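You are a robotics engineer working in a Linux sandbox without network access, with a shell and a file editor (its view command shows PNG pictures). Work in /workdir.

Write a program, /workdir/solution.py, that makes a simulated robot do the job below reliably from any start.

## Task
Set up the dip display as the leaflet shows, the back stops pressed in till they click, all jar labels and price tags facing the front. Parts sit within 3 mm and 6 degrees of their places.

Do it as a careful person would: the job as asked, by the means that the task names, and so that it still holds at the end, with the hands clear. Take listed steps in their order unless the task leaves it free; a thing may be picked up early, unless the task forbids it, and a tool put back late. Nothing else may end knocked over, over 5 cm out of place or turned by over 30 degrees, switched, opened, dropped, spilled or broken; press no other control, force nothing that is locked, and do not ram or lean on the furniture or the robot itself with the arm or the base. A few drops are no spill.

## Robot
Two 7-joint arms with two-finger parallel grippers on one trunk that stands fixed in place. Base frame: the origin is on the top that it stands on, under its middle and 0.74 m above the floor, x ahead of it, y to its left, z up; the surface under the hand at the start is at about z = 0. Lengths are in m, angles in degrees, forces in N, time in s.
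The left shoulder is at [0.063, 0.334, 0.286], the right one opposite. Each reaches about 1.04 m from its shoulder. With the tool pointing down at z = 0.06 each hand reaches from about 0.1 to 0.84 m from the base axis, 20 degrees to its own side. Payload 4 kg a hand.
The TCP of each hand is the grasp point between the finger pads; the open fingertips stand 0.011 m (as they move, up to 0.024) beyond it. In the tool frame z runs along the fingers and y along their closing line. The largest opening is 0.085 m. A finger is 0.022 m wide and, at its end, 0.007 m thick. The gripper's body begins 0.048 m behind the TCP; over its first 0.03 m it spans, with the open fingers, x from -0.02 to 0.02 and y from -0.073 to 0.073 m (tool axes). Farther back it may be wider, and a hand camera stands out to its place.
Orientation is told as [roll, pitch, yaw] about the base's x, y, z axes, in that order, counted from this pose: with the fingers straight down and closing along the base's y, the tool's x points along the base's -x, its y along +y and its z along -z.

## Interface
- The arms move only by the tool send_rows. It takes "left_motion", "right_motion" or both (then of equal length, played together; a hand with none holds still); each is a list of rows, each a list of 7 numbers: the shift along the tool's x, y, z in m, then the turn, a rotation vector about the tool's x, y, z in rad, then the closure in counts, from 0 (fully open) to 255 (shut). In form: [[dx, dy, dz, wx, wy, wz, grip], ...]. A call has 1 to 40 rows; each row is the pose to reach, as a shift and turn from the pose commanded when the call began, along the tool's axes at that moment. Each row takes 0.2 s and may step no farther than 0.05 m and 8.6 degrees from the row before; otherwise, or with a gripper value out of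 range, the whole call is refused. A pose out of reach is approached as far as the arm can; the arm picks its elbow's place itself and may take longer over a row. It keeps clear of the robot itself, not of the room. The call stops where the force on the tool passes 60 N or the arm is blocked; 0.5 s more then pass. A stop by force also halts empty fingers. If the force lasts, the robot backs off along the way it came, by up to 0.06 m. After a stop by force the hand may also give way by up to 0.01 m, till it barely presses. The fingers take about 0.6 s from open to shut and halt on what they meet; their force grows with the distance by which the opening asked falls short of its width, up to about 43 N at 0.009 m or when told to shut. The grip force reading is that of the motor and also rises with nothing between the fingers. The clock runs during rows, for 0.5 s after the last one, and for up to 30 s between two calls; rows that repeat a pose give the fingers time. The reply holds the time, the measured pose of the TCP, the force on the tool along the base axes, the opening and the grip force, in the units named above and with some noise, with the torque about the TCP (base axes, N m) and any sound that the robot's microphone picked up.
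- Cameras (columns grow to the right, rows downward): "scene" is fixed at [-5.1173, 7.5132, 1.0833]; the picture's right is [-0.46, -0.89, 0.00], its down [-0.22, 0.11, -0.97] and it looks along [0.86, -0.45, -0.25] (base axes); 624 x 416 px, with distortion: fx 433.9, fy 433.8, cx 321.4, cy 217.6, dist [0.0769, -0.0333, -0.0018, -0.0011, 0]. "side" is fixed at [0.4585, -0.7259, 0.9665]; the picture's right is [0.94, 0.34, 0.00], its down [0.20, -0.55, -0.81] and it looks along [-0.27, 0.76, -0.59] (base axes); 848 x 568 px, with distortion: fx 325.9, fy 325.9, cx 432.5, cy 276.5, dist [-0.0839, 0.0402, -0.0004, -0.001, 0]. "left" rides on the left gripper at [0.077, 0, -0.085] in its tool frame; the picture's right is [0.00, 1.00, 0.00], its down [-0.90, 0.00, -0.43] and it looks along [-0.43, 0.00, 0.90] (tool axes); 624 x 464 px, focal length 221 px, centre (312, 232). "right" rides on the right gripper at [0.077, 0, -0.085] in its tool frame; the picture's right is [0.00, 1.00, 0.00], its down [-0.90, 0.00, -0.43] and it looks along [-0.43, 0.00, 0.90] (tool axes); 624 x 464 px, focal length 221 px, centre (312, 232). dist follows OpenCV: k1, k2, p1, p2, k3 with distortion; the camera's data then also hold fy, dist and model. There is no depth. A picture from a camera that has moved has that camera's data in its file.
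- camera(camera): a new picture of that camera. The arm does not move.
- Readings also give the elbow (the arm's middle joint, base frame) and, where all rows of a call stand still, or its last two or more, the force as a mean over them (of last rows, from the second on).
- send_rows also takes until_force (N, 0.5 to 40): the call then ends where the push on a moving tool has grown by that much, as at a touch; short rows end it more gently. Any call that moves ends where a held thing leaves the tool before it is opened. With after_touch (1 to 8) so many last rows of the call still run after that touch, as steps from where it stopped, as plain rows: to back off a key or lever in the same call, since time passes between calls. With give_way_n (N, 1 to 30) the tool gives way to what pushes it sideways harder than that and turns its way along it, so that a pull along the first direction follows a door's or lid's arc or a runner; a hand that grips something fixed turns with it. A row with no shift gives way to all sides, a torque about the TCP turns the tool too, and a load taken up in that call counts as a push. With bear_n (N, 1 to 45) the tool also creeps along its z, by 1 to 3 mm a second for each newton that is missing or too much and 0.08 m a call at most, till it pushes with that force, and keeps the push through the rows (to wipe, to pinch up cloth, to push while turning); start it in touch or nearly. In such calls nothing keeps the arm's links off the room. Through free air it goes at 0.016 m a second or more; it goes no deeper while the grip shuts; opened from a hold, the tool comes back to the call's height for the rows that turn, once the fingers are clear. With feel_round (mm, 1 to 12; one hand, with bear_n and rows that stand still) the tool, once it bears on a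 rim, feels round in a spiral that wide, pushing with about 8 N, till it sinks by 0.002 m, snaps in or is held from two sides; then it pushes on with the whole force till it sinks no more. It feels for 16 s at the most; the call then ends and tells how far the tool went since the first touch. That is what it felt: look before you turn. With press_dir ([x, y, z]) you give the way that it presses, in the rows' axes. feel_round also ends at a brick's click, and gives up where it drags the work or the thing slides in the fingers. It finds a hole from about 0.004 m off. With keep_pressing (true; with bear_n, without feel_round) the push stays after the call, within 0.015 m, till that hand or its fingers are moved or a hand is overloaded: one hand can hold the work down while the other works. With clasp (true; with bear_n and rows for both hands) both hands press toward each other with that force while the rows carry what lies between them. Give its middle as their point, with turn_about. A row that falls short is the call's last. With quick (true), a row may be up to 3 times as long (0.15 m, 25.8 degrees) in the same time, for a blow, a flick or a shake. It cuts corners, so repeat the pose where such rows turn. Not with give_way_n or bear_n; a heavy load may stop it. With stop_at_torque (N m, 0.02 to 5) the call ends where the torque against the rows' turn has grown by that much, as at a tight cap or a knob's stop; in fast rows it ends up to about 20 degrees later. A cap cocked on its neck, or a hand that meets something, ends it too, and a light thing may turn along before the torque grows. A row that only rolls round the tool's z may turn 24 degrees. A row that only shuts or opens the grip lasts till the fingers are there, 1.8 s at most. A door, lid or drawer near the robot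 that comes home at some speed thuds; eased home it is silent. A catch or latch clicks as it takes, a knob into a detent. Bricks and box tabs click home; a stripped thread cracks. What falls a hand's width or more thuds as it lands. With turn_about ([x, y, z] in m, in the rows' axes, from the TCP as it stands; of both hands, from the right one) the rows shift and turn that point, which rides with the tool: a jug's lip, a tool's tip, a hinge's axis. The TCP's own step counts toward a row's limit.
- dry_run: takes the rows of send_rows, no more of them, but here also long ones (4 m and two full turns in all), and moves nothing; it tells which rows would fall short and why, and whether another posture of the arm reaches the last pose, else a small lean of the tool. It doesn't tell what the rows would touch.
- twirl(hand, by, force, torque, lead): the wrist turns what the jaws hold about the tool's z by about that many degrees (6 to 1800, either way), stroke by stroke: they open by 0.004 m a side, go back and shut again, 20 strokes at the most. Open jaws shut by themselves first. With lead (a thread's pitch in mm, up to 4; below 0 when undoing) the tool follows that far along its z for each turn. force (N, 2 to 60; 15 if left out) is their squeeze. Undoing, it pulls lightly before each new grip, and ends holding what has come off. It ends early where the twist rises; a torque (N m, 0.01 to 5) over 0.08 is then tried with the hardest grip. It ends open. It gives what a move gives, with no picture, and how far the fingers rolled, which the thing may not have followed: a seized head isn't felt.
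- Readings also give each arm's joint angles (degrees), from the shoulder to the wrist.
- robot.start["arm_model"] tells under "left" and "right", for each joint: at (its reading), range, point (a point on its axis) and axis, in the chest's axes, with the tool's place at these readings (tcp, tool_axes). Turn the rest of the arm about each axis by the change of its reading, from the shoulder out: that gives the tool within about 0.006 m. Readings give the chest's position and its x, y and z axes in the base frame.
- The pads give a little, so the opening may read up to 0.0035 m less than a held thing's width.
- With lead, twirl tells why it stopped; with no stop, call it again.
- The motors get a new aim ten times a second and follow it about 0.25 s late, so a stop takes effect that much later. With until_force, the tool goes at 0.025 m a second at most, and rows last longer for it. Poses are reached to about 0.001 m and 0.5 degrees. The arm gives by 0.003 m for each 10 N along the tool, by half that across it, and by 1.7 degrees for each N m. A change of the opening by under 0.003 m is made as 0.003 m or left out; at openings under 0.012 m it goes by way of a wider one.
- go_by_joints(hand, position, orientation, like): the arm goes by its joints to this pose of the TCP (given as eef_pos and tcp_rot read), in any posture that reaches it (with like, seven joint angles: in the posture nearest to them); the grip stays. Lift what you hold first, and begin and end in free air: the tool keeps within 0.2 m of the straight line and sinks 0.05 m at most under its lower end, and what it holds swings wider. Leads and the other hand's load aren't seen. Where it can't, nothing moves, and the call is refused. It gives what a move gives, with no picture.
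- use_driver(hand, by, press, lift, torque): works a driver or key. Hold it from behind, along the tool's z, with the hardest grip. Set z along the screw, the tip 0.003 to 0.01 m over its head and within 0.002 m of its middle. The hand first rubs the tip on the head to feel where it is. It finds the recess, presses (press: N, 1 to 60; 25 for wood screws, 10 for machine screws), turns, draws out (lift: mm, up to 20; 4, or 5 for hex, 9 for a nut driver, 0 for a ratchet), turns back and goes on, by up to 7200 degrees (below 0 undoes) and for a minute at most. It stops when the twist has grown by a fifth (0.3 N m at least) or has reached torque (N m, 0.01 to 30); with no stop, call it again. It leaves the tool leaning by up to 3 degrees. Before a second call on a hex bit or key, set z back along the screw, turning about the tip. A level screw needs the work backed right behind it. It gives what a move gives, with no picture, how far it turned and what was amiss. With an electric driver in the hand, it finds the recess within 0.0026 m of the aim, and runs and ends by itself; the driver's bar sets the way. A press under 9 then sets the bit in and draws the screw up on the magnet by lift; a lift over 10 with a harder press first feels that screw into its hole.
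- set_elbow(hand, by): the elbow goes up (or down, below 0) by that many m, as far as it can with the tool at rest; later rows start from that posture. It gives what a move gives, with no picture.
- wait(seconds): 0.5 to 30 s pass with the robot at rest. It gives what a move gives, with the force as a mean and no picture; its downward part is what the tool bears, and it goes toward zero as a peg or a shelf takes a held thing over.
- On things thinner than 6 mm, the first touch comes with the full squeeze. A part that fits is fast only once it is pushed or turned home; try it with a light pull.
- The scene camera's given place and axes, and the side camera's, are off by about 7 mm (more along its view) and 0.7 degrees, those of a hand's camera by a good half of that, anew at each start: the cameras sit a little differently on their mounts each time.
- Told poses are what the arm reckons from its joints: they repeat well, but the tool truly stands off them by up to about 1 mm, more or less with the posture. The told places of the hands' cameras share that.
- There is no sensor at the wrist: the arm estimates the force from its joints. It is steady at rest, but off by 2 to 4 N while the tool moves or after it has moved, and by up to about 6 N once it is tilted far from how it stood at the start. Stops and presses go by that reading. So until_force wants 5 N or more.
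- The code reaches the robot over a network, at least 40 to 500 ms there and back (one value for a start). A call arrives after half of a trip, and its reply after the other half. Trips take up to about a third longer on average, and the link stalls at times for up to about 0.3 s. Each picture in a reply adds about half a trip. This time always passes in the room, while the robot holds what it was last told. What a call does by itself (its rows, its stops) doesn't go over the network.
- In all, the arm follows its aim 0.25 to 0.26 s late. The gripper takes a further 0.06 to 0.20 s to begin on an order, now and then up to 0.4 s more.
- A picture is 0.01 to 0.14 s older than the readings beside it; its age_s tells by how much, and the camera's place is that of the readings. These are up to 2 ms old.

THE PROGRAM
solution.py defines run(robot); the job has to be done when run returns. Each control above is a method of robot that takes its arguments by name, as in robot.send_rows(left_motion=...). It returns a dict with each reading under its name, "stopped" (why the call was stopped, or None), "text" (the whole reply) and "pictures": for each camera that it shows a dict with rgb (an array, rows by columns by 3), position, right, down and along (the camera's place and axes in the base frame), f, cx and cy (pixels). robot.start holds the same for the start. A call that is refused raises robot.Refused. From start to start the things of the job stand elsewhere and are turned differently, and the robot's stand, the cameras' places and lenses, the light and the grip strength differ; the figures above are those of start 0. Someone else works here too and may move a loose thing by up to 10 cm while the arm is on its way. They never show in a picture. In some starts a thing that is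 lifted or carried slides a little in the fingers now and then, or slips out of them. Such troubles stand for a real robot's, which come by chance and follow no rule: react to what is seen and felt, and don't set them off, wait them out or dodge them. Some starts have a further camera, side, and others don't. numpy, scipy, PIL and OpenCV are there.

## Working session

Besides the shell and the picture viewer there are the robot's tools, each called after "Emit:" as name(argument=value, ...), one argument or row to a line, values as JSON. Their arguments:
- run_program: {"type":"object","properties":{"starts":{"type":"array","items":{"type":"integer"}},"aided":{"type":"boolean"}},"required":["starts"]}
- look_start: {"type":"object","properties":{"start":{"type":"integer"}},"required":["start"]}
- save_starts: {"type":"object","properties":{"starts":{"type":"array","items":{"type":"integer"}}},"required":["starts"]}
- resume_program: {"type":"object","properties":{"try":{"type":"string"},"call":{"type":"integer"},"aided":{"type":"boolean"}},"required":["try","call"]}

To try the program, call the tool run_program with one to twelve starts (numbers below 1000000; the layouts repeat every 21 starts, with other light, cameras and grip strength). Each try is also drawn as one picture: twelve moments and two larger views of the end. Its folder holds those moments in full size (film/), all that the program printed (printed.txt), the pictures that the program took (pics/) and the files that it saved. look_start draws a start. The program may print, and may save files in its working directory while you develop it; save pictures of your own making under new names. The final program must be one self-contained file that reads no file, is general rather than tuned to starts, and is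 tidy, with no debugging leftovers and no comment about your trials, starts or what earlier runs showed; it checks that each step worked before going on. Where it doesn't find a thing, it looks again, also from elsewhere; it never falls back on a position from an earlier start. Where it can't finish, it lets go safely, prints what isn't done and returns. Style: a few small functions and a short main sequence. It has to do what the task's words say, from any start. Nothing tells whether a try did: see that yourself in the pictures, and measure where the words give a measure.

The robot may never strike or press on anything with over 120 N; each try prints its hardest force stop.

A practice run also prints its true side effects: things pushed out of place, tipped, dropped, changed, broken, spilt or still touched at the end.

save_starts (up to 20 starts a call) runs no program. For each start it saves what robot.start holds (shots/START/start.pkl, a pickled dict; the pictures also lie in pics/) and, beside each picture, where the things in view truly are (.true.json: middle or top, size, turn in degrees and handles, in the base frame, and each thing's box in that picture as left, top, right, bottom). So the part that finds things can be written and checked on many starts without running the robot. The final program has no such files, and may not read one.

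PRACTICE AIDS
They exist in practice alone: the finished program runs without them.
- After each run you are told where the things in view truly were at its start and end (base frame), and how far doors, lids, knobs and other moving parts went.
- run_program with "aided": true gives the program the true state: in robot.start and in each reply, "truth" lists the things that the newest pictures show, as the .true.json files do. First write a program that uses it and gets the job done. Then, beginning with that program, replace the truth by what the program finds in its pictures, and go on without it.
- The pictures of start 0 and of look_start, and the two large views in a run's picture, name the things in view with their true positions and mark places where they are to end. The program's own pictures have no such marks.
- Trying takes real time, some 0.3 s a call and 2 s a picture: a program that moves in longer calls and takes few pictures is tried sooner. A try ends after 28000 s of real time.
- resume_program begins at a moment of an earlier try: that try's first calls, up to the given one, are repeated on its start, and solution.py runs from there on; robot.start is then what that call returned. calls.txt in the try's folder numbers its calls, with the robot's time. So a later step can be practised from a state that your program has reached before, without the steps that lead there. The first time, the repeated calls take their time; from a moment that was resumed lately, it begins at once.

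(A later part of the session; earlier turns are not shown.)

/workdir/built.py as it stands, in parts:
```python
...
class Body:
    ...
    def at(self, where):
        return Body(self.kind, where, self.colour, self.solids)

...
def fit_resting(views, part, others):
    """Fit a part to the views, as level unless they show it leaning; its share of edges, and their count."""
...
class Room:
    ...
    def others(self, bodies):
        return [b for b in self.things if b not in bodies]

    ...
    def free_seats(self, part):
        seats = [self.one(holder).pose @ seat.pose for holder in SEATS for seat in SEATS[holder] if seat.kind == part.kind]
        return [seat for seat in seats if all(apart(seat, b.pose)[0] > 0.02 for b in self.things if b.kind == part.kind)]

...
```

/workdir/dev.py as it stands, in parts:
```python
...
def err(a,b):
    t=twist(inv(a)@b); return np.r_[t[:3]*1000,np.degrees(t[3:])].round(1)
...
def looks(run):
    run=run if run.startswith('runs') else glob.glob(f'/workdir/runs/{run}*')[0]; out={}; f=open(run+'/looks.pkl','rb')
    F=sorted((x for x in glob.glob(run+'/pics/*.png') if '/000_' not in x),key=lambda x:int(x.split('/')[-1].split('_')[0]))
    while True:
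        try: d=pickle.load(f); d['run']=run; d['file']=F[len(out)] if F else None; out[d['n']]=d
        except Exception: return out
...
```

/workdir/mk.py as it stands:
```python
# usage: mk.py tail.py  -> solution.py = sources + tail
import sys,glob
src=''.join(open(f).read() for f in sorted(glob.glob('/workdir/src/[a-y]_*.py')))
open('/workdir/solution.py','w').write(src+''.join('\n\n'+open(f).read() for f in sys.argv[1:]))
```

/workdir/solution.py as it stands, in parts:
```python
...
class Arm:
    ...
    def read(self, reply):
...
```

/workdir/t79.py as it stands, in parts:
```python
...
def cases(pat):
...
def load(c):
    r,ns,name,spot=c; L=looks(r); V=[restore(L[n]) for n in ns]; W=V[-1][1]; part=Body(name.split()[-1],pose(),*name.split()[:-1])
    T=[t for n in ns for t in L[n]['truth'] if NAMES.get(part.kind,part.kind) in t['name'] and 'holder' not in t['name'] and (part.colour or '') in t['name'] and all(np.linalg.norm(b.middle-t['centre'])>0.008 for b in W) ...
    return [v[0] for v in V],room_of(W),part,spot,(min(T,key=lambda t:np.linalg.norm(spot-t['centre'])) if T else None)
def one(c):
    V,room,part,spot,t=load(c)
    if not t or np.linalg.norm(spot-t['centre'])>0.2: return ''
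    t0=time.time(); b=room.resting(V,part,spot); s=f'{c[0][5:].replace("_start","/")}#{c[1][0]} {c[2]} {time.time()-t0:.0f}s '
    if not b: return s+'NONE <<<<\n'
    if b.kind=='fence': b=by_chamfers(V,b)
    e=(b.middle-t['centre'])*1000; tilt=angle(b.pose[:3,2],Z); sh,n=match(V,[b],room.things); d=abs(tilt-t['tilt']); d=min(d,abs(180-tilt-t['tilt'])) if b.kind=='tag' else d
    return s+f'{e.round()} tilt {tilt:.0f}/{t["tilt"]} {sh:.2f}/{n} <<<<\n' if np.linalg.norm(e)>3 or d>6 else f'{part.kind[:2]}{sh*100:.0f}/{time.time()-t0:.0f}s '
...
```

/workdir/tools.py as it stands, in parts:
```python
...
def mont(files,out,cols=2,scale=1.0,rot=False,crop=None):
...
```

```bash
cd /workdir && cat o1.txt
```

```text
di98/28s di97/23s 032/106#132 divider 27s [-2. -1.  4.] tilt 87/90 0.76/406 <<<<
di81/22s di83/23s di97/35s fe98/27s ja73/15s ja90/18s 033/148#568 green jar 10s NONE <<<<
ja73/23s ja87/9s ta89/23s di91/24s st89/19s ja93/15s 033/149#290 fence 18s [ 0. -1.  1.] tilt 138/43 0.92/319 <<<<
033/149#400 fence 23s [ 0. -0.  2.] tilt 83/98 0.82/287 <<<<
033/149#554 yellow jar 6s NONE <<<<
033/149#673 yellow jar 6s NONE <<<<
033/149#796 yellow jar 8s NONE <<<<
033/149#919 yellow jar 6s NONE <<<<
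ja82/12s ja97/13s ta87/20s ta98/22s di94/23s st96/22s st98/22s fe95/38s ja78/13s ja96/18s ja93/24s ja90/30s ta91/40s ta96/21s 033/152#769 yellow tag 17s [-202.  -12.   10.] tilt 51/180 0.83/71 <<<<
ta89/27s ta97/24s ta97/18s ta93/29s ta98/17s fl88/24s di96/25s fe93/25s ja70/17s ja92/14s ja79/18s ja88/11s ta97/21s ta82/20s 033/159#731 flag 30s [-186. -203.  -62.] tilt 90/0 0.70/128 <<<<
fl86/26s di96/23s st88/22s fe90/24s ja86/15s ja91/16s ja82/14s ta85/29s fl98/18s fl88/21s di88/23s 033/175#274 fence 21s [ -5. -30.  -9.] tilt 168/0 0.60/386 <<<<
033/175#310 fence 18s [-22. 118. -33.] tilt 90/0 0.58/491 <<<<
ja82/13s ta83/23s ta90/22s ta70/22s ja93/17s ja93/23s ta88/23s ta81/30s ta93/28s ja97/12s ja88/13s ta90/20s ta98/21s ta77/26s ta90/20s ta90/20s ta96/19s ta97/20s ta92/22s ta93/20s ta92/19s ta90/19s ta85/18s ta91/19s ja80/12s ta89/23s ta87/22s ta97/23s ta92/28s ta84/27s ta92/22s di90/34s ja95/16s 036/213#353 fence 22s [ 1. -0.  0.] tilt 180/0 0.96/360 <<<<
fe99/19s fe98/27s fe100/22s fe98/13s fe99/23s fe100/27s ta92/36s ta85/24s fe93/28s fe95/28s fe92/23s ja94/20s ja95/14s ja98/15s ta84/28s di98/26s ja93/14s ta94/23s ta97/22s ta95/24s ta94/18s ja99/18s ja91/18s ja94/17s ja93/12s ta88/23s ta95/23s ta93/20s ja93/14s ja94/12s ja90/11s fl86/27s fl80/21s fl93/23s di91/34s di92/37s di96/29s di93/29s di96/30s di95/35s di91/27s di98/31s di95/33s di90/29s di96/24s ja93/16s ta85/24s ta96/21s fl73/33s ta82/23s ja91/18s st62/27s st65/25s st70/24s st73/30s st73/30s ja98/14s ja94/17s ja95/12s ja96/15s ta97/23s ja93/17s di95/27s di99/31s di99/24s 
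```

```bash
cd /workdir && cat > t86.py <<'E'
from dev import *
from t79 import load,cases
for c in [c for c in cases('033_start175,033_start159') if c[1][0] in (274,731)]:
    V,room,part,spot,t=load(c); print(c,t['centre'],t['yaw'],t['tilt'])
    O=room.others([room.one('backdrop')])
    for seat in room.free_seats(part):
        b=part.at(seat); print((b.middle-t['centre'])*1000,fit_resting(V,b,O),err(seat,b.pose))
E
OMP_NUM_THREADS=1 python t86.py; tail -c 300 o1.txt; python mk.py tail_log.py
```

```text
('runs/033_start159', [731, 734, 737], 'flag', array([ 0.3983, -0.2841,  0.0326])) [0.402, -0.287, 0.078] -72.0 0
[-32.1612  86.9565   6.0287] (np.float64(0.140625), np.int64(320)) [-4.5 -4.7 -4.5  0.   0.4  0.4]
[-154.2034 -368.1567    5.9975] (np.float64(0.27884615384615385), np.int64(104)) [ 0.2  3.3 -3.7 -0.  -0.3 -4.3]
('runs/033_start175', [274, 277, 280], 'fence', array([ 0.2082, -0.0775,  0.    ])) [0.209, -0.072, 0.037] -82.0 0
[ -6.8026 -30.0062 -14.4054] (np.float64(0.48412698412698413), np.int64(378)) [ 2.8  4.9  0.7 10.8 -4.8  1.5]
[-22.0639 298.7428 -14.5647] (np.float64(0.4918032786885246), np.int64(61)) [-0.6  1.6 -1.2  2.9  0.1  3.1]
7s fl80/21s fl93/23s di91/34s di92/37s di96/29s di93/29s di96/30s di95/35s di91/27s di98/31s di95/33s di90/29s di96/24s ja93/16s ta85/24s ta96/21s fl73/33s ta82/23s ja91/18s st62/27s st65/25s st70/24s st73/30s st73/30s ja98/14s ja94/17s ja95/12s ja96/15s ta97/23s ja93/17s di95/27s di99/31s di99/24s 
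```

Emit:
run_program(
  starts=[252,253,255,256,257,259,260,262,263,266,267,270],
  aided=true,
)

```text
start 252: the program ran to its end; ended at 1730 s after 959 calls; force stops 0; side effects: none; picture: runs/041_start252/film.png
truly, at the start (base frame, m): lane divider middle [0.273, 0.416, 0.034], turned -84.0 degrees; lane divider middle [0.277, 0.38, 0.034], turned -84.0 degrees; lane divider middle [0.281, 0.344, 0.034], turned -84.0 degrees; lane divider middle [0.285, 0.309, 0.034], turned -84.0 degrees; front fence middle [0.269, 0.452, 0.023], turned 6.0 degrees; red price tag middle [0.149, -0.103, 0.026], turned -82.0 degrees; red bean curd jar middle [0.335, -0.195, 0.037], turned -130.0 degrees; red bean curd jar middle [0.423, -0.296, 0.037], turned -21.0 degrees; yellow price tag middle [0.159, -0.177, 0.026], turned -82.0 degrees; yellow sesame dip jar middle [0.334, -0.302, 0.037], turned -65.0 degrees; yellow sesame dip jar middle [0.433, -0.038, 0.037], turned -123.0 degrees; green price tag middle [0.17, -0.251, 0.026], turned -82.0 degrees; green chive dip jar middle [0.337, -0.103, 0.037], turned -31.0 degrees; green chive dip jar middle [0.431, -0.199, 0.037], turned -116.0 degrees; offer flag middle [0.241, -0.293, 0.083], turned 8.0 degrees; back stop middle [0.214, -0.094, 0.037], turned -82.0 degrees
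truly, at the end (base frame, m): lane divider middle [0.29, 0.202, 0.034], turned -90.0 degrees; lane divider middle [0.29, 0.066, 0.034], turned -90.0 degrees; lane divider middle [0.29, -0.002, 0.034], turned -90.0 degrees; lane divider middle [0.29, 0.134, 0.034], turned -90.0 degrees; front fence middle [0.203, 0.1, 0.023], turned -90.0 degrees; red price tag middle [0.176, 0.168, 0.026], turned -90.0 degrees; red bean curd jar middle [0.291, 0.168, 0.057], turned -91.0 degrees; red bean curd jar middle [0.235, 0.168, 0.057], turned -90.0 degrees; yellow price tag middle [0.176, 0.1, 0.026], turned -90.0 degrees; yellow sesame dip jar middle [0.235, 0.1, 0.057], turned -90.0 degrees; yellow sesame dip jar middle [0.291, 0.099, 0.057], turned -90.0 degrees; green price tag middle [0.176, 0.032, 0.026], turned -90.0 degrees; green chive dip jar middle [0.292, 0.032, 0.057], turned -89.0 degrees; green chive dip jar middle [0.234, 0.032, 0.057], turned -90.0 degrees; offer flag middle [0.37, 0.1, 0.084], turned -90.0 degrees; back stop middle [0.337, 0.168, 0.039], turned -90.0 degrees
the green jar has slipped out of the fingers
the green jar has slipped out of the fingers
the green jar has slipped out of the fingers
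END t=1730 cpu=201 calls=959

start 253: the program ran to its end; ended at 2700 s after 1379 calls; force stops 0; side effects: none; picture: runs/041_start253/film.png
truly, at the start (base frame, m): lane divider middle [0.192, 0.061, 0.034], turned -63.0 degrees; lane divider middle [0.208, 0.029, 0.034], turned -63.0 degrees; lane divider middle [0.225, -0.003, 0.034], turned -63.0 degrees; lane divider middle [0.242, -0.035, 0.034], turned -63.0 degrees; front fence middle [0.175, 0.093, 0.023], turned 27.0 degrees; red price tag middle [0.069, -0.484, 0.026], turned -83.0 degrees; red bean curd jar middle [0.285, -0.545, 0.037], turned -130.0 degrees; red bean curd jar middle [0.437, -0.654, 0.037], turned -20.0 degrees; yellow price tag middle [0.078, -0.558, 0.026], turned -83.0 degrees; yellow sesame dip jar middle [0.269, -0.642, 0.037], turned -74.0 degrees; yellow sesame dip jar middle [0.389, -0.426, 0.037], turned -88.0 degrees; green price tag middle [0.088, -0.633, 0.026], turned -83.0 degrees; green chive dip jar middle [0.258, -0.45, 0.037], turned -31.0 degrees; green chive dip jar middle [0.44, -0.558, 0.037], turned -126.0 degrees; offer flag middle [0.159, -0.675, 0.083], turned 7.0 degrees; back stop middle [0.133, -0.476, 0.037], turned -83.0 degrees
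truly, at the end (base frame, m): lane divider middle [0.24, -0.148, 0.034], turned -90.0 degrees; lane divider middle [0.24, -0.216, 0.034], turned -90.0 degrees; lane divider middle [0.24, -0.284, 0.034], turned -90.0 degrees; lane divider middle [0.24, -0.352, 0.034], turned -90.0 degrees; front fence middle [0.153, -0.25, 0.023], turned -90.0 degrees; red price tag middle [0.126, -0.182, 0.026], turned -90.0 degrees; red bean curd jar middle [0.241, -0.181, 0.057], turned -89.0 degrees; red bean curd jar middle [0.183, -0.183, 0.057], turned -88.0 degrees; yellow price tag middle [0.126, -0.25, 0.026], turned -90.0 degrees; yellow sesame dip jar middle [0.184, -0.249, 0.057], turned -91.0 degrees; yellow sesame dip jar middle [0.242, -0.249, 0.057], turned -88.0 degrees; green price tag middle [0.126, -0.318, 0.026], turned -90.0 degrees; green chive dip jar middle [0.242, -0.317, 0.057], turned -91.0 degrees; green chive dip jar middle [0.185, -0.318, 0.057], turned -89.0 degrees; offer flag middle [0.32, -0.25, 0.084], turned -90.0 degrees; back stop middle [0.287, -0.25, 0.039], turned -90.0 degrees
the green jar has been moved
the green tag has slipped out of the fingers
the left hand finds no way
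the red tag has slipped out of the fingers
the red tag has slipped out of the fingers
the right hand finds no way
the flag is not where it should be
END t=2700 cpu=493 calls=1379

start 255: the program ran to its end; ended at 1090 s after 807 calls; force stops 0; side effects: none; picture: runs/041_start255/film.png
truly, at the start (base frame, m): lane divider middle [0.185, 0.415, 0.034], turned -91.0 degrees; front fence middle [0.188, 0.559, 0.023], turned -1.0 degrees; red bean curd jar middle [0.335, -0.095, 0.037], turned -130.0 degrees; red bean curd jar middle [0.492, -0.192, 0.037], turned -49.0 degrees; yellow sesame dip jar middle [0.339, -0.229, 0.037], turned -32.0 degrees; yellow sesame dip jar middle [0.42, -0.01, 0.037], turned -105.0 degrees; green price tag middle [0.158, -0.203, 0.026], turned -83.0 degrees; green chive dip jar middle [0.326, -0.008, 0.037], turned -33.0 degrees; green chive dip jar middle [0.42, -0.095, 0.037], turned -130.0 degrees; offer flag middle [0.229, -0.246, 0.083], turned 7.0 degrees; back stop middle [0.205, -0.046, 0.037], turned -83.0 degrees; back stop middle [0.214, -0.121, 0.037], turned -83.0 degrees; back stop middle [0.223, -0.195, 0.037], turned -83.0 degrees; shelf fittings carton middle [0.655, 0.64, 0.065], turned -88.0 degrees; leaflet middle [0.607, 0.186, 0.133], turned -79.0 degrees; tag holder middle [0.185, -0.134, 0.009], turned -83.0 degrees
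truly, at the end (base frame, m): lane divider middle [0.29, 0.302, 0.034], turned -90.0 degrees; lane divider middle [0.29, 0.234, 0.034], turned -90.0 degrees; lane divider middle [0.29, 0.166, 0.034], turned -90.0 degrees; lane divider middle [0.29, 0.098, 0.034], turned -90.0 degrees; front fence middle [0.203, 0.2, 0.023], turned -90.0 degrees; red price tag middle [0.176, 0.268, 0.026], turned -90.0 degrees; red bean curd jar middle [0.292, 0.268, 0.057], turned -91.0 degrees; red bean curd jar middle [0.235, 0.269, 0.057], turned -92.0 degrees; yellow price tag middle [0.176, 0.2, 0.026], turned -90.0 degrees; yellow sesame dip jar middle [0.235, 0.199, 0.057], turned -91.0 degrees; yellow sesame dip jar middle [0.292, 0.2, 0.057], turned -92.0 degrees; green price tag middle [0.176, 0.132, 0.026], turned -90.0 degrees; green chive dip jar middle [0.292, 0.131, 0.057], turned -89.0 degrees; green chive dip jar middle [0.235, 0.132, 0.057], turned -92.0 degrees; offer flag middle [0.37, 0.2, 0.084], turned -90.0 degrees; back stop middle [0.337, 0.268, 0.039], turned -90.0 degrees
the label of the green jar is turned by 3 degrees
END t=1090 cpu=116 calls=807

start 256: the program ran to its end; ended at 1152 s after 752 calls; force stops 0; side effects: none; picture: runs/041_start256/film.png
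truly, at the start (base frame, m): lane divider middle [0.281, 0.505, 0.034], turned -65.0 degrees; lane divider middle [0.296, 0.472, 0.034], turned -65.0 degrees; lane divider middle [0.311, 0.439, 0.034], turned -65.0 degrees; lane divider middle [0.326, 0.407, 0.034], turned -65.0 degrees; front fence middle [0.266, 0.538, 0.023], turned 25.0 degrees; red bean curd jar middle [0.25, -0.03, 0.037], turned -116.0 degrees; red bean curd jar middle [0.422, -0.221, 0.037], turned -61.0 degrees; yellow sesame dip jar middle [0.343, -0.166, 0.037], turned -91.0 degrees; yellow sesame dip jar middle [0.457, 0.065, 0.037], turned 110.0 degrees; green chive dip jar middle [0.335, -0.01, 0.037], turned -35.0 degrees; green chive dip jar middle [0.43, -0.096, 0.037], turned -145.0 degrees; offer flag middle [0.15, -0.206, 0.083], turned -1.0 degrees; fence holder middle [0.296, 0.472, 0.01], turned -65.0 degrees; leaflet middle [0.645, 0.215, 0.133], turned -86.0 degrees; tag holder middle [0.122, -0.09, 0.009], turned -91.0 degrees; shelf fittings carton middle [0.655, 0.64, 0.065], turned -88.0 degrees
truly, at the end (base frame, m): lane divider middle [0.29, 0.302, 0.034], turned -90.0 degrees; lane divider middle [0.29, 0.166, 0.034], turned -90.0 degrees; lane divider middle [0.29, 0.098, 0.034], turned -90.0 degrees; lane divider middle [0.29, 0.234, 0.034], turned -90.0 degrees; front fence middle [0.203, 0.199, 0.023], turned -90.0 degrees; red price tag middle [0.176, 0.268, 0.026], turned -90.0 degrees; red bean curd jar middle [0.292, 0.267, 0.057], turned -92.0 degrees; red bean curd jar middle [0.235, 0.268, 0.057], turned -90.0 degrees; yellow price tag middle [0.176, 0.2, 0.026], turned -90.0 degrees; yellow sesame dip jar middle [0.235, 0.2, 0.057], turned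 -89.0 degrees; yellow sesame dip jar middle [0.292, 0.2, 0.057], turned -91.0 degrees; green price tag middle [0.176, 0.132, 0.026], turned -90.0 degrees; green chive dip jar middle [0.293, 0.132, 0.057], turned -91.0 degrees; green chive dip jar middle [0.235, 0.132, 0.057], turned -92.0 degrees; offer flag middle [0.37, 0.2, 0.084], turned -90.0 degrees; back stop middle [0.337, 0.268, 0.039], turned -91.0 degrees
END t=1152 cpu=117 calls=752

start 257: the program ran to its end; ended at 1200 s after 803 calls; force stops 0; side effects: none; picture: runs/041_start257/film.png
truly, at the start (base frame, m): lane divider middle [0.241, 0.549, 0.034], turned -80.0 degrees; lane divider middle [0.248, 0.514, 0.034], turned -80.0 degrees; lane divider middle [0.254, 0.478, 0.034], turned -80.0 degrees; lane divider middle [0.26, 0.443, 0.034], turned -80.0 degrees; front fence middle [0.235, 0.585, 0.023], turned 10.0 degrees; red bean curd jar middle [0.285, -0.045, 0.037], turned -130.0 degrees; red bean curd jar middle [0.388, -0.138, 0.037], turned -55.0 degrees; yellow sesame dip jar middle [0.293, -0.142, 0.037], turned -62.0 degrees; yellow sesame dip jar middle [0.387, 0.115, 0.037], turned -131.0 degrees; green chive dip jar middle [0.288, 0.048, 0.037], turned -16.0 degrees; green chive dip jar middle [0.417, -0.029, 0.037], turned -99.0 degrees; back stop middle [0.19, 0.035, 0.037], turned -100.0 degrees; back stop middle [0.178, -0.039, 0.037], turned -100.0 degrees; back stop middle [0.165, -0.112, 0.037], turned -100.0 degrees; shelf fittings carton middle [0.605, 0.69, 0.065], turned -88.0 degrees; fence holder middle [0.248, 0.514, 0.01], turned -80.0 degrees
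truly, at the end (base frame, m): lane divider middle [0.24, 0.284, 0.034], turned -90.0 degrees; lane divider middle [0.24, 0.352, 0.034], turned -90.0 degrees; lane divider middle [0.24, 0.216, 0.034], turned -90.0 degrees; lane divider middle [0.24, 0.148, 0.034], turned -90.0 degrees; front fence middle [0.153, 0.25, 0.023], turned -90.0 degrees; red price tag middle [0.126, 0.318, 0.026], turned -90.0 degrees; red bean curd jar middle [0.241, 0.319, 0.057], turned -91.0 degrees; red bean curd jar middle [0.185, 0.319, 0.057], turned -92.0 degrees; yellow price tag middle [0.126, 0.25, 0.026], turned -90.0 degrees; yellow sesame dip jar middle [0.185, 0.251, 0.057], turned -91.0 degrees; yellow sesame dip jar middle [0.243, 0.25, 0.057], turned -91.0 degrees; green price tag middle [0.126, 0.182, 0.026], turned -90.0 degrees; green chive dip jar middle [0.242, 0.182, 0.057], turned -91.0 degrees; green chive dip jar middle [0.185, 0.182, 0.057], turned -90.0 degrees; offer flag middle [0.32, 0.25, 0.084], turned -90.0 degrees; back stop middle [0.287, 0.318, 0.039], turned -90.0 degrees
the red jar has been moved
END t=1200 cpu=147 calls=803

start 259: the program ran to its end; ended at 1251 s after 841 calls; force stops 0; side effects: none; picture: runs/041_start259/film.png
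truly, at the start (base frame, m): lane divider middle [0.186, 0.193, 0.034], turned -90.0 degrees; lane divider middle [0.186, 0.157, 0.034], turned -90.0 degrees; lane divider middle [0.186, 0.121, 0.034], turned -90.0 degrees; lane divider middle [0.186, 0.085, 0.034], turned -90.0 degrees; front fence middle [0.186, 0.229, 0.023], turned 0.0 degrees; red price tag middle [0.185, -0.346, 0.026], turned -94.0 degrees; red bean curd jar middle [0.335, -0.395, 0.037], turned -130.0 degrees; red bean curd jar middle [0.501, -0.439, 0.037], turned -10.0 degrees; yellow price tag middle [0.179, -0.421, 0.026], turned -94.0 degrees; yellow sesame dip jar middle [0.345, -0.492, 0.037], turned -63.0 degrees; yellow sesame dip jar middle [0.445, -0.303, 0.037], turned -115.0 degrees; green chive dip jar middle [0.337, -0.3, 0.037], turned -25.0 degrees; green chive dip jar middle [0.42, -0.395, 0.037], turned -130.0 degrees; offer flag middle [0.236, -0.551, 0.083], turned -4.0 degrees; back stop middle [0.249, -0.351, 0.037], turned -94.0 degrees; back stop middle [0.244, -0.426, 0.037], turned -94.0 degrees
truly, at the end (base frame, m): lane divider middle [0.29, 0.002, 0.034], turned -90.0 degrees; lane divider middle [0.29, -0.066, 0.034], turned -90.0 degrees; lane divider middle [0.29, -0.134, 0.034], turned -90.0 degrees; lane divider middle [0.29, -0.202, 0.034], turned -90.0 degrees; front fence middle [0.203, -0.1, 0.023], turned -90.0 degrees; red price tag middle [0.176, -0.032, 0.026], turned -90.0 degrees; red bean curd jar middle [0.291, -0.033, 0.057], turned -92.0 degrees; red bean curd jar middle [0.235, -0.033, 0.057], turned -89.0 degrees; yellow price tag middle [0.176, -0.1, 0.026], turned -90.0 degrees; yellow sesame dip jar middle [0.236, -0.1, 0.057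], turned -93.0 degrees; yellow sesame dip jar middle [0.292, -0.1, 0.057], turned -89.0 degrees; green price tag middle [0.176, -0.168, 0.026], turned -90.0 degrees; green chive dip jar middle [0.291, -0.167, 0.057], turned -90.0 degrees; green chive dip jar middle [0.234, -0.169, 0.057], turned -90.0 degrees; offer flag middle [0.37, -0.1, 0.084], turned -90.0 degrees; back stop middle [0.337, -0.1, 0.039], turned -90.0 degrees
the green jar is 2 mm out of place
END t=1251 cpu=137 calls=841

start 260: the program ran to its end; ended at 1162 s after 798 calls; force stops 0; side effects: none; picture: runs/041_start260/film.png
truly, at the start (base frame, m): lane divider middle [0.247, 0.537, 0.034], turned -76.0 degrees; lane divider middle [0.256, 0.503, 0.034], turned -76.0 degrees; lane divider middle [0.265, 0.468, 0.034], turned -76.0 degrees; lane divider middle [0.273, 0.433, 0.034], turned -76.0 degrees; front fence middle [0.239, 0.572, 0.023], turned 14.0 degrees; red price tag middle [0.101, -0.054, 0.026], turned -71.0 degrees; red bean curd jar middle [0.338, -0.097, 0.037], turned -179.0 degrees; red bean curd jar middle [0.458, -0.188, 0.037], turned -15.0 degrees; yellow price tag middle [0.126, -0.125, 0.026], turned -71.0 degrees; yellow sesame dip jar middle [0.348, -0.207, 0.037], turned -66.0 degrees; yellow sesame dip jar middle [0.427, 0.01, 0.037], turned -106.0 degrees; green price tag middle [0.15, -0.196, 0.026], turned -71.0 degrees; green chive dip jar middle [0.325, -0.018, 0.037], turned -23.0 degrees; green chive dip jar middle [0.49, -0.078, 0.037], turned -140.0 degrees; offer flag middle [0.229, -0.223, 0.083], turned 19.0 degrees; back stop middle [0.162, -0.033, 0.037], turned -71.0 degrees
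truly, at the end (base frame, m): lane divider middle [0.29, 0.302, 0.034], turned -90.0 degrees; lane divider middle [0.29, 0.234, 0.034], turned -90.0 degrees; lane divider middle [0.29, 0.166, 0.034], turned -90.0 degrees; lane divider middle [0.29, 0.098, 0.034], turned -90.0 degrees; front fence middle [0.203, 0.2, 0.023], turned -90.0 degrees; red price tag middle [0.176, 0.268, 0.026], turned -90.0 degrees; red bean curd jar middle [0.292, 0.267, 0.057], turned -91.0 degrees; red bean curd jar middle [0.235, 0.268, 0.057], turned -90.0 degrees; yellow price tag middle [0.176, 0.2, 0.026], turned -90.0 degrees; yellow sesame dip jar middle [0.235, 0.2, 0.057], turned -88.0 degrees; yellow sesame dip jar middle [0.292, 0.2, 0.057], turned -89.0 degrees; green price tag middle [0.176, 0.132, 0.026], turned -90.0 degrees; green chive dip jar middle [0.292, 0.132, 0.057], turned -90.0 degrees; green chive dip jar middle [0.235, 0.133, 0.057], turned -91.0 degrees; offer flag middle [0.37, 0.2, 0.084], turned -90.0 degrees; back stop middle [0.337, 0.268, 0.039], turned -90.0 degrees
the green jar has been moved
the label of the green jar is turned by 5 degrees
END t=1162 cpu=132 calls=798

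start 262: the program ran to its end; ended at 1479 s after 927 calls; force stops 0; side effects: none; picture: runs/041_start262/film.png
truly, at the start (base frame, m): lane divider middle [0.23, 0.053, 0.034], turned -70.0 degrees; lane divider middle [0.242, 0.019, 0.034], turned -70.0 degrees; lane divider middle [0.254, -0.015, 0.034], turned -70.0 degrees; lane divider middle [0.267, -0.048, 0.034], turned -70.0 degrees; front fence middle [0.217, 0.087, 0.023], turned 20.0 degrees; red price tag middle [0.124, -0.491, 0.026], turned -118.0 degrees; red bean curd jar middle [0.285, -0.545, 0.037], turned -130.0 degrees; red bean curd jar middle [0.389, -0.648, 0.037], turned -31.0 degrees; yellow price tag middle [0.088, -0.558, 0.026], turned -118.0 degrees; yellow sesame dip jar middle [0.27, -0.632, 0.037], turned -93.0 degrees; yellow sesame dip jar middle [0.413, -0.366, 0.037], turned -75.0 degrees; green price tag middle [0.053, -0.624, 0.026], turned -118.0 degrees; green chive dip jar middle [0.295, -0.456, 0.037], turned -46.0 degrees; green chive dip jar middle [0.384, -0.494, 0.037], turned -152.0 degrees; offer flag middle [0.087, -0.7, 0.083], turned -28.0 degrees; back stop middle [0.181, -0.522, 0.037], turned -118.0 degrees
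truly, at the end (base frame, m): lane divider middle [0.24, -0.148, 0.034], turned -90.0 degrees; lane divider middle [0.24, -0.216, 0.034], turned -90.0 degrees; lane divider middle [0.24, -0.284, 0.034], turned -90.0 degrees; lane divider middle [0.24, -0.352, 0.034], turned -90.0 degrees; front fence middle [0.153, -0.251, 0.023], turned -90.0 degrees; red price tag middle [0.126, -0.182, 0.026], turned -90.0 degrees; red bean curd jar middle [0.242, -0.183, 0.057], turned -90.0 degrees; red bean curd jar middle [0.185, -0.183, 0.057], turned -88.0 degrees; yellow price tag middle [0.126, -0.25, 0.026], turned -90.0 degrees; yellow sesame dip jar middle [0.186, -0.251, 0.057], turned -91.0 degrees; yellow sesame dip jar middle [0.242, -0.251, 0.057], turned -91.0 degrees; green price tag middle [0.126, -0.318, 0.026], turned -90.0 degrees; green chive dip jar middle [0.241, -0.319, 0.057], turned -89.0 degrees; green chive dip jar middle [0.184, -0.319, 0.057], turned -91.0 degrees; offer flag middle [0.32, -0.25, 0.084], turned -90.0 degrees; back stop middle [0.287, -0.25, 0.039], turned -90.0 degrees
the label of the yellow jar is turned by 3 degrees
END t=1478 cpu=229 calls=927

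start 263: the program ran to its end; ended at 1201 s after 808 calls; force stops 0; side effects: none; picture: runs/041_start263/film.png
truly, at the start (base frame, m): lane divider middle [0.314, 0.507, 0.034], turned -92.0 degrees; lane divider middle [0.312, 0.471, 0.034], turned -92.0 degrees; lane divider middle [0.311, 0.435, 0.034], turned -92.0 degrees; lane divider middle [0.31, 0.399, 0.034], turned -92.0 degrees; front fence middle [0.315, 0.543, 0.023], turned -2.0 degrees; red bean curd jar middle [0.292, -0.099, 0.037], turned -108.0 degrees; red bean curd jar middle [0.507, -0.136, 0.037], turned -41.0 degrees; yellow sesame dip jar middle [0.397, -0.198, 0.037], turned -87.0 degrees; yellow sesame dip jar middle [0.44, 0.031, 0.037], turned -90.0 degrees; green chive dip jar middle [0.301, 0.005, 0.037], turned -43.0 degrees; green chive dip jar middle [0.411, -0.078, 0.037], turned -142.0 degrees; leaflet middle [0.593, 0.241, 0.133], turned -93.0 degrees; fence holder middle [0.312, 0.471, 0.01], turned -92.0 degrees; shelf fittings carton middle [0.655, 0.64, 0.065], turned -88.0 degrees; tag holder middle [0.151, -0.097, 0.009], turned -88.0 degrees; hotpot dips carton middle [0.665, -0.235, 0.045], turned -92.0 degrees
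truly, at the end (base frame, m): lane divider middle [0.29, 0.302, 0.034], turned -90.0 degrees; lane divider middle [0.29, 0.234, 0.034], turned -90.0 degrees; lane divider middle [0.29, 0.166, 0.034], turned -90.0 degrees; lane divider middle [0.29, 0.098, 0.034], turned -90.0 degrees; front fence middle [0.203, 0.2, 0.023], turned -90.0 degrees; red price tag middle [0.176, 0.268, 0.026], turned -90.0 degrees; red bean curd jar middle [0.292, 0.269, 0.057], turned -92.0 degrees; red bean curd jar middle [0.234, 0.27, 0.057], turned -89.0 degrees; yellow price tag middle [0.176, 0.2, 0.026], turned -90.0 degrees; yellow sesame dip jar middle [0.235, 0.201, 0.057], turned -91.0 degrees; yellow sesame dip jar middle [0.293, 0.2, 0.057], turned -89.0 degrees; green price tag middle [0.176, 0.132, 0.026], turned -90.0 degrees; green chive dip jar middle [0.292, 0.132, 0.057], turned -91.0 degrees; green chive dip jar middle [0.236, 0.132, 0.057], turned -89.0 degrees; offer flag middle [0.37, 0.2, 0.084], turned -90.0 degrees; back stop middle [0.337, 0.268, 0.039], turned -90.0 degrees
the yellow tag has slipped out of the fingers
END t=1201 cpu=153 calls=808

start 266: the program ran to its end; ended at 1704 s after 1026 calls; force stops 0; side effects: none; picture: runs/041_start266/film.png
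truly, at the start (base frame, m): lane divider middle [0.226, 0.083, 0.034], turned -96.0 degrees; lane divider middle [0.223, 0.047, 0.034], turned -96.0 degrees; lane divider middle [0.219, 0.011, 0.034], turned -96.0 degrees; lane divider middle [0.215, -0.025, 0.034], turned -96.0 degrees; front fence middle [0.23, 0.118, 0.023], turned -6.0 degrees; red price tag middle [0.01, -0.5, 0.026], turned -68.0 degrees; red bean curd jar middle [0.285, -0.545, 0.037], turned -130.0 degrees; red bean curd jar middle [0.391, -0.672, 0.037], turned -21.0 degrees; yellow price tag middle [0.038, -0.57, 0.026], turned -68.0 degrees; yellow sesame dip jar middle [0.289, -0.638, 0.037], turned -85.0 degrees; yellow sesame dip jar middle [0.388, -0.408, 0.037], turned -70.0 degrees; green price tag middle [0.065, -0.639, 0.026], turned -68.0 degrees; green chive dip jar middle [0.281, -0.461, 0.037], turned -19.0 degrees; green chive dip jar middle [0.426, -0.544, 0.037], turned -128.0 degrees; offer flag middle [0.145, -0.663, 0.083], turned 22.0 degrees; back stop middle [0.07, -0.476, 0.037], turned -68.0 degrees
truly, at the end (base frame, m): lane divider middle [0.24, -0.148, 0.034], turned -90.0 degrees; lane divider middle [0.24, -0.216, 0.034], turned -90.0 degrees; lane divider middle [0.24, -0.284, 0.034], turned -90.0 degrees; lane divider middle [0.24, -0.352, 0.034], turned -90.0 degrees; front fence middle [0.153, -0.251, 0.023], turned -90.0 degrees; red price tag middle [0.126, -0.182, 0.026], turned -90.0 degrees; red bean curd jar middle [0.241, -0.182, 0.057], turned -90.0 degrees; red bean curd jar middle [0.186, -0.183, 0.057], turned -88.0 degrees; yellow price tag middle [0.126, -0.25, 0.026], turned -90.0 degrees; yellow sesame dip jar middle [0.184,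 -0.251, 0.057], turned -91.0 degrees; yellow sesame dip jar middle [0.242, -0.25, 0.057], turned -91.0 degrees; green price tag middle [0.126, -0.318, 0.026], turned -90.0 degrees; green chive dip jar middle [0.242, -0.318, 0.057], turned -90.0 degrees; green chive dip jar middle [0.185, -0.318, 0.057], turned -89.0 degrees; offer flag middle [0.32, -0.25, 0.084], turned -90.0 degrees; back stop middle [0.287, -0.182, 0.039], turned -90.0 degrees
the red jar is 2 mm out of place
END t=1704 cpu=267 calls=1026

start 267: the program ran to its end; ended at 1698 s after 1132 calls; force stops 0; side effects: none; picture: runs/041_start267/film.png
truly, at the start (base frame, m): lane divider middle [0.193, 0.103, 0.034], turned -96.0 degrees; lane divider middle [0.189, 0.067, 0.034], turned -96.0 degrees; lane divider middle [0.185, 0.032, 0.034], turned -96.0 degrees; lane divider middle [0.181, -0.004, 0.034], turned -96.0 degrees; front fence middle [0.197, 0.139, 0.023], turned -6.0 degrees; red price tag middle [0.135, -0.458, 0.026], turned -79.0 degrees; red bean curd jar middle [0.335, -0.495, 0.037], turned -130.0 degrees; red bean curd jar middle [0.504, -0.508, 0.037], turned -8.0 degrees; yellow price tag middle [0.15, -0.532, 0.026], turned -79.0 degrees; yellow sesame dip jar middle [0.323, -0.618, 0.037], turned -87.0 degrees; yellow sesame dip jar middle [0.423, -0.384, 0.037], turned -96.0 degrees; green price tag middle [0.165, -0.605, 0.026], turned -79.0 degrees; green chive dip jar middle [0.335, -0.408, 0.037], turned -32.0 degrees; green chive dip jar middle [0.42, -0.495, 0.037], turned -130.0 degrees; offer flag middle [0.239, -0.642, 0.083], turned 11.0 degrees; back stop middle [0.199, -0.445, 0.037], turned -79.0 degrees
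truly, at the end (base frame, m): lane divider middle [0.29, -0.098, 0.034], turned -90.0 degrees; lane divider middle [0.29, -0.166, 0.034], turned -90.0 degrees; lane divider middle [0.29, -0.234, 0.034], turned -90.0 degrees; lane divider middle [0.29, -0.302, 0.034], turned -90.0 degrees; front fence middle [0.203, -0.201, 0.023], turned -90.0 degrees; red price tag middle [0.176, -0.132, 0.026], turned -90.0 degrees; red bean curd jar middle [0.292, -0.132, 0.057], turned -93.0 degrees; red bean curd jar middle [0.234, -0.132, 0.057], turned -90.0 degrees; yellow price tag middle [0.176, -0.2, 0.026], turned -90.0 degrees; yellow sesame dip jar middle [0.235, -0.201, 0.057], turned -92.0 degrees; yellow sesame dip jar middle [0.292, -0.201, 0.057], turned -91.0 degrees; green price tag middle [0.176, -0.268, 0.026], turned -90.0 degrees; green chive dip jar middle [0.292, -0.268, 0.057], turned -92.0 degrees; green chive dip jar middle [0.235, -0.268, 0.057], turned -91.0 degrees; offer flag middle [0.37, -0.2, 0.084], turned -90.0 degrees; back stop middle [0.337, -0.2, 0.039], turned -90.0 degrees
the label of the yellow jar is turned by 3 degrees
the label of the red jar is turned by 3 degrees
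the label of the red jar is turned by 5 degrees
the red jar is 3 mm out of place
the label of the red jar is turned by 6 degrees
the red jar is 2 mm out of place
the label of the green jar is turned by 3 degrees
the green jar is 2 mm out of place
the yellow jar has slipped out of the fingers
the yellow jar has slipped out of the fingers
END t=1698 cpu=216 calls=1132

start 270: the program ran to its end; ended at 1627 s after 948 calls; force stops 0; side effects: none; picture: runs/041_start270/film.png
truly, at the start (base frame, m): lane divider middle [0.184, 0.032, 0.034], turned -90.0 degrees; lane divider middle [0.184, -0.004, 0.034], turned -90.0 degrees; lane divider middle [0.184, -0.04, 0.034], turned -90.0 degrees; lane divider middle [0.184, -0.076, 0.034], turned -90.0 degrees; front fence middle [0.184, 0.068, 0.023], turned 0.0 degrees; red price tag middle [0.062, -0.476, 0.026], turned -91.0 degrees; red bean curd jar middle [0.285, -0.545, 0.037], turned -130.0 degrees; red bean curd jar middle [0.42, -0.661, 0.037], turned -32.0 degrees; yellow price tag middle [0.061, -0.551, 0.026], turned -91.0 degrees; yellow sesame dip jar middle [0.293, -0.658, 0.037], turned -66.0 degrees; yellow sesame dip jar middle [0.371, -0.442, 0.037], turned -91.0 degrees; green price tag middle [0.06, -0.626, 0.026], turned -91.0 degrees; green chive dip jar middle [0.29, -0.453, 0.037], turned -37.0 degrees; green chive dip jar middle [0.403, -0.56, 0.037], turned -142.0 degrees; offer flag middle [0.125, -0.678, 0.083], turned -1.0 degrees; back stop middle [0.127, -0.477, 0.037], turned -91.0 degrees
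truly, at the end (base frame, m): lane divider middle [0.24, -0.148, 0.034], turned -90.0 degrees; lane divider middle [0.24, -0.216, 0.034], turned -90.0 degrees; lane divider middle [0.24, -0.284, 0.034], turned -90.0 degrees; lane divider middle [0.24, -0.352, 0.034], turned -90.0 degrees; front fence middle [0.153, -0.25, 0.023], turned -90.0 degrees; red price tag middle [0.126, -0.182, 0.026], turned -90.0 degrees; red bean curd jar middle [0.242, -0.182, 0.057], turned -90.0 degrees; red bean curd jar middle [0.185, -0.181, 0.057], turned -89.0 degrees; yellow price tag middle [0.126, -0.25, 0.026], turned -89.0 degrees; yellow sesame dip jar middle [0.183, -0.249, 0.057], turned -91.0 degrees; yellow sesame dip jar middle [0.242, -0.249, 0.057], turned -89.0 degrees; green price tag middle [0.126, -0.318, 0.026], turned -90.0 degrees; green chive dip jar middle [0.242, -0.318, 0.057], turned -92.0 degrees; green chive dip jar middle [0.186, -0.318, 0.057], turned -89.0 degrees; offer flag middle [0.32, -0.25, 0.084], turned -90.0 degrees; back stop middle [0.287, -0.25, 0.039], turned -90.0 degrees
the yellow jar is 2 mm out of place
END t=1626 cpu=249 calls=948
```

```bash
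cd /workdir; rm -rf runs/*/pics; for r in runs/041_*; do echo -n "$(grep -c 'heard: .*snap\|heard: .*click' $r/log.txt) "; done; echo; grep -oh "heard: [a-z, ]*" runs/041_*/log.txt runs/038_*/log.txt | sort | uniq -c; ls runs/041_start263/film; python mk.py; wc solution.py; awk 'length>120' solution.py | wc -l; python - <<'E'
import ast,re,collections
s=open('solution.py').read(); t=ast.parse(s)
names=[n.name for n in ast.walk(t) if isinstance(n,(ast.FunctionDef,ast.ClassDef))]+[x.id for n in t.body if isinstance(n,ast.Assign) for x in ast.walk(n.targets[0]) if isinstance(x,ast.Name)]
print([n for n in names if len(re.findall(r'\b'+n+r'\b',s))<2])
attrs={n.attr for n in ast.walk(t) if isinstance(n,ast.Attribute) and isinstance(n.ctx,ast.Store)}
print([a for a in attrs if not any(isinstance(n,ast.Attribute) and n.attr==a and isinstance(n.ctx,ast.Load) for n in ast.walk(t))])
print(sorted(((n.end_lineno-n.lineno+1,n.name) for n in ast.walk(t) if isinstance(n,ast.FunctionDef)),reverse=True)[:12])
for f in ast.walk(t):
    if isinstance(f,ast.FunctionDef):
        st={n.id for n in ast.walk(f) if isinstance(n,ast.Name) and isinstance(n.ctx,ast.Store)}|{a.arg for a in f.args.args}; ld={n.id for n in ast.walk(f) if isinstance(n,ast.Name) and isinstance(n.ctx,ast.Load)}
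        if st-ld-{'_','self'}: print(f.name,st-ld-{'_','self'})
E
```

```text
3 3 3 3 3 3 3 3 3 3 3 3 
     69 heard: snap
     11 heard: thud
00_0s.png
01_37s.png
02_77s.png
03_121s.png
04_199s.png
05_274s.png
06_426s.png
07_586s.png
08_763s.png
09_894s.png
10_1048s.png
11_1201s.png
 1902 12410 94584 solution.py
34
['run', '__str__']
[]
[(47, 'shape'), (32, 'next_move'), (28, 'search'), (27, 'pick'), (26, 'gripper'), (25, '__init__'), (23, 'complete'), (22, 'put'), (21, 'travel'), (21, 'survey'), (21, 'plan'), (20, 'press')]
```

View /workdir/runs/041_start263/film.png

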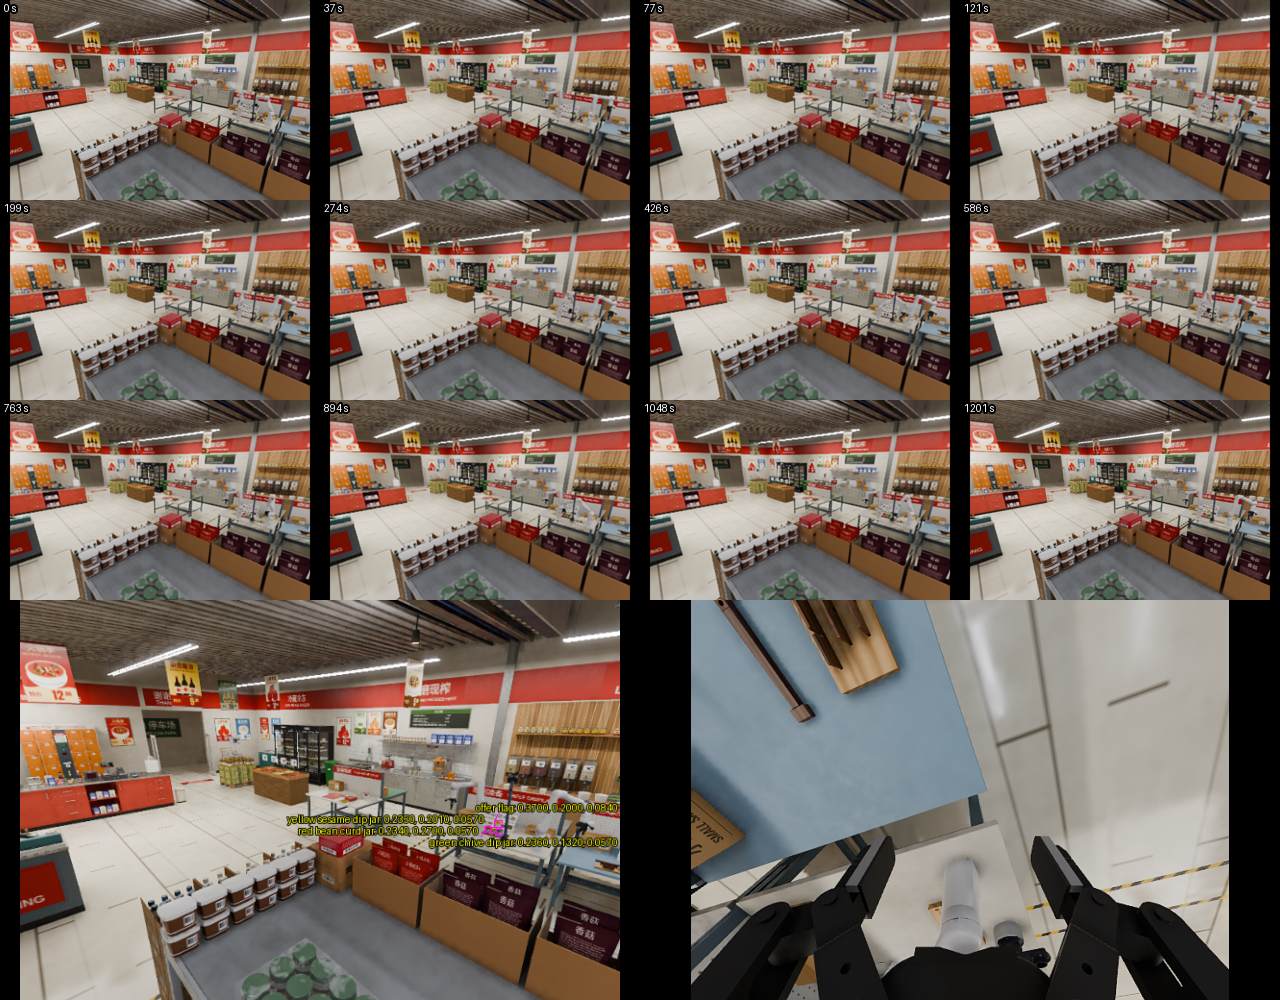

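```bash
cd /workdir && cp -r src src_bak9; OMP_NUM_THREADS=1 python - <<'E'
from dev import *
ims=[]
for r in ('041_start263','041_start253','041_start259'):
    L=looks(r); ims.append(cv2.imdecode(L[max(L)]['jpg'],1))
mont(ims,'m1.png',3,0.9)
E
awk 'length>120{print FILENAME":"FNR":"$0}' src/*.py | sed 's/^src.//'
```

```text
a_geom.py:274:        return [pose(-(s.low.min(0) + s.high.max(0) * [1, 1, 0]) * [0.5, 0.5, 1], turn) for s, turn in zip(scenes, turns)]
b_arm.py:74:            bodies += [self.held.at(inv(self.pose) @ shifted(self.held.pose, -Z * by)) for by in (0, SLIDE[self.held.kind])]
b_arm.py:150:        if not reply['stopped'] and 'out of reach' not in reply['text'] and slack < far < 0.02 and self.force @ self.force > 4 ** 2:
b_arm.py:173:        self.attempt(line(self.pose, goal, max(0.005, apart(self.pose, goal)[0] / 39)) or [goal], 0.002, until_force=force)
b_arm.py:207:        """A tool pose lifted to a height and drawn away from a near shoulder by a share of that, if things leave room."""
b_arm.py:241:        starts = [self.raised(self.pose, high - less, slant, load, things) for less in (0.06, 0.1) for slant in (0, 0.2, 0.5, 1)]
b_arm.py:244:        ends = (self.raised(goal, height, slant, load, things) for slant in (0.2, 0.5, 0) for height in (high, 0.25, 0.2))
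c_see.py:80:    arm.gain = arm.gain * TINTS['table'] / np.median(seen[np.linalg.norm(logs - logs[crowd.argmax()], axis=1) < 0.08], 0)
c_see.py:162:        """Look across each edge for the expected step in colour, with or without a shadow behind it; the nearer the better."""
c_see.py:285:    """The same, by degrees, for a part without much colour: the picture is compared once the uneven light is taken out."""
c_see.py:300:    """A map of a view: 1 on the strongest patch of a part's tints that lies on a bare top, -1 on the rest of those tops."""
c_see.py:333:        total += (window * cv2.fillConvexPoly(np.zeros_like(window), hull - np.int32([left, top]) * 8, 1, shift=3)).sum()
c_see.py:353:    """Copies of a thin part, flat on the table or on a holder, round whose outline the colour turns least like its own."""
c_see.py:397:    """Find how a camera sits on its hand, and the base's place with that; the share of the base's edges that then fit."""
d_plan.py:23:         *[(heading(a), 56, [(0.5, 0, 36), (1.5, 0, 38)], 2, 3) for a in (85, 95)], (Y, 56, [(x, 0, 26) for x in (-2.5, 2.5)], 0.5, 4),
d_plan.py:50:        for point, lean, side in itertools.product(points, range(4, 360, 5) if kind == 'tag' else range(0, 360, 10), (-1, 1)):
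d_plan.py:105:        rough += [(costs[k], arm, options[k]) for k in np.flatnonzero(costs < limit) if (arm, options[k]) not in room.banned]
d_plan.py:122:            for k, (tipped, short) in enumerate(((0, 0), (0, 4), (3, 2), (0, 6.5), (6, 4), (1, 6.5), (-1, 6.5), (-2, 6.5)))]
d_plan.py:194:    """The arm, and the tool pose in the part's frame, with which shut fingertips best touch its top; unlike those that failed."""
d_plan.py:197:    options = [(cost + arm.idle, arm, top) for arm in room.arms for cost, top in zip(effort(arm, tops) + off_middle, tops)]
e_room.py:11:                           - min((angle(camera[:3, 3] - target, v.pose[:3, 3] - target) for v in earlier), default=0) / 15)
e_room.py:51:        return next((b for b in self.things if b.kind in SEATS and Scene([b]).distance(seat[None, :3, 3], 0.01) < MM), None)
e_room.py:54:        seats = [self.one(holder).pose @ seat.pose for holder in SEATS for seat in SEATS[holder] if seat.kind == part.kind]
e_room.py:55:        return [seat for seat in seats if all(apart(seat, b.pose)[0] > 0.02 for b in self.things if b.kind == part.kind)]
e_room.py:69:        """The layer that a hand keeps above on its way: loose jars, and all that is still sought, may stand anywhere."""
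e_room.py:70:        return Body('jar height' if sum(b.kind in PINCHES for b in self.things) == len(SEATS['base']) else 'unknown', pose())
e_room.py:104:        return itertools.islice((t for t in trials if taken.distance(np.array([b.middle for b in t]), 0.01) > 0.002 and (
e_room.py:137:                own.append(self.peek(base.pose[:3, 3], 0.28, lambda camera: angle(camera[:3, 3] - base.pose[:3, 3], Z) / 20
e_s_find.py:47:                if found.kind != 'jar' and found.upright and any(apart(s, found.pose)[0] < 0.003 for s in self.free_seats(found)):
f_work.py:37:    """Find how a jar is turned, with so many looks at where an end of its label is likely to be; whether that did it."""
f_work.py:56:    """Fingertips that are just above the top on which a part lies go on till they touch it, to get all of a thin edge."""
f_work.py:259:    """The move for a fallen part; or, if its neighbours leave no room for the fingers, one that takes a neighbour away."""
f_work.py:277:    spares = sorted((b for b in room.others(fallen) if str(b) == str(seat) and not b.seat), key=lambda b: apart(b.pose, goal)[0])
f_work.py:311:        room.banned |= {(arm, g) for g in grasps(part.kind) if g.width == grasp.width and apart(g.pose, grasp.pose)[1] < 12}
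```

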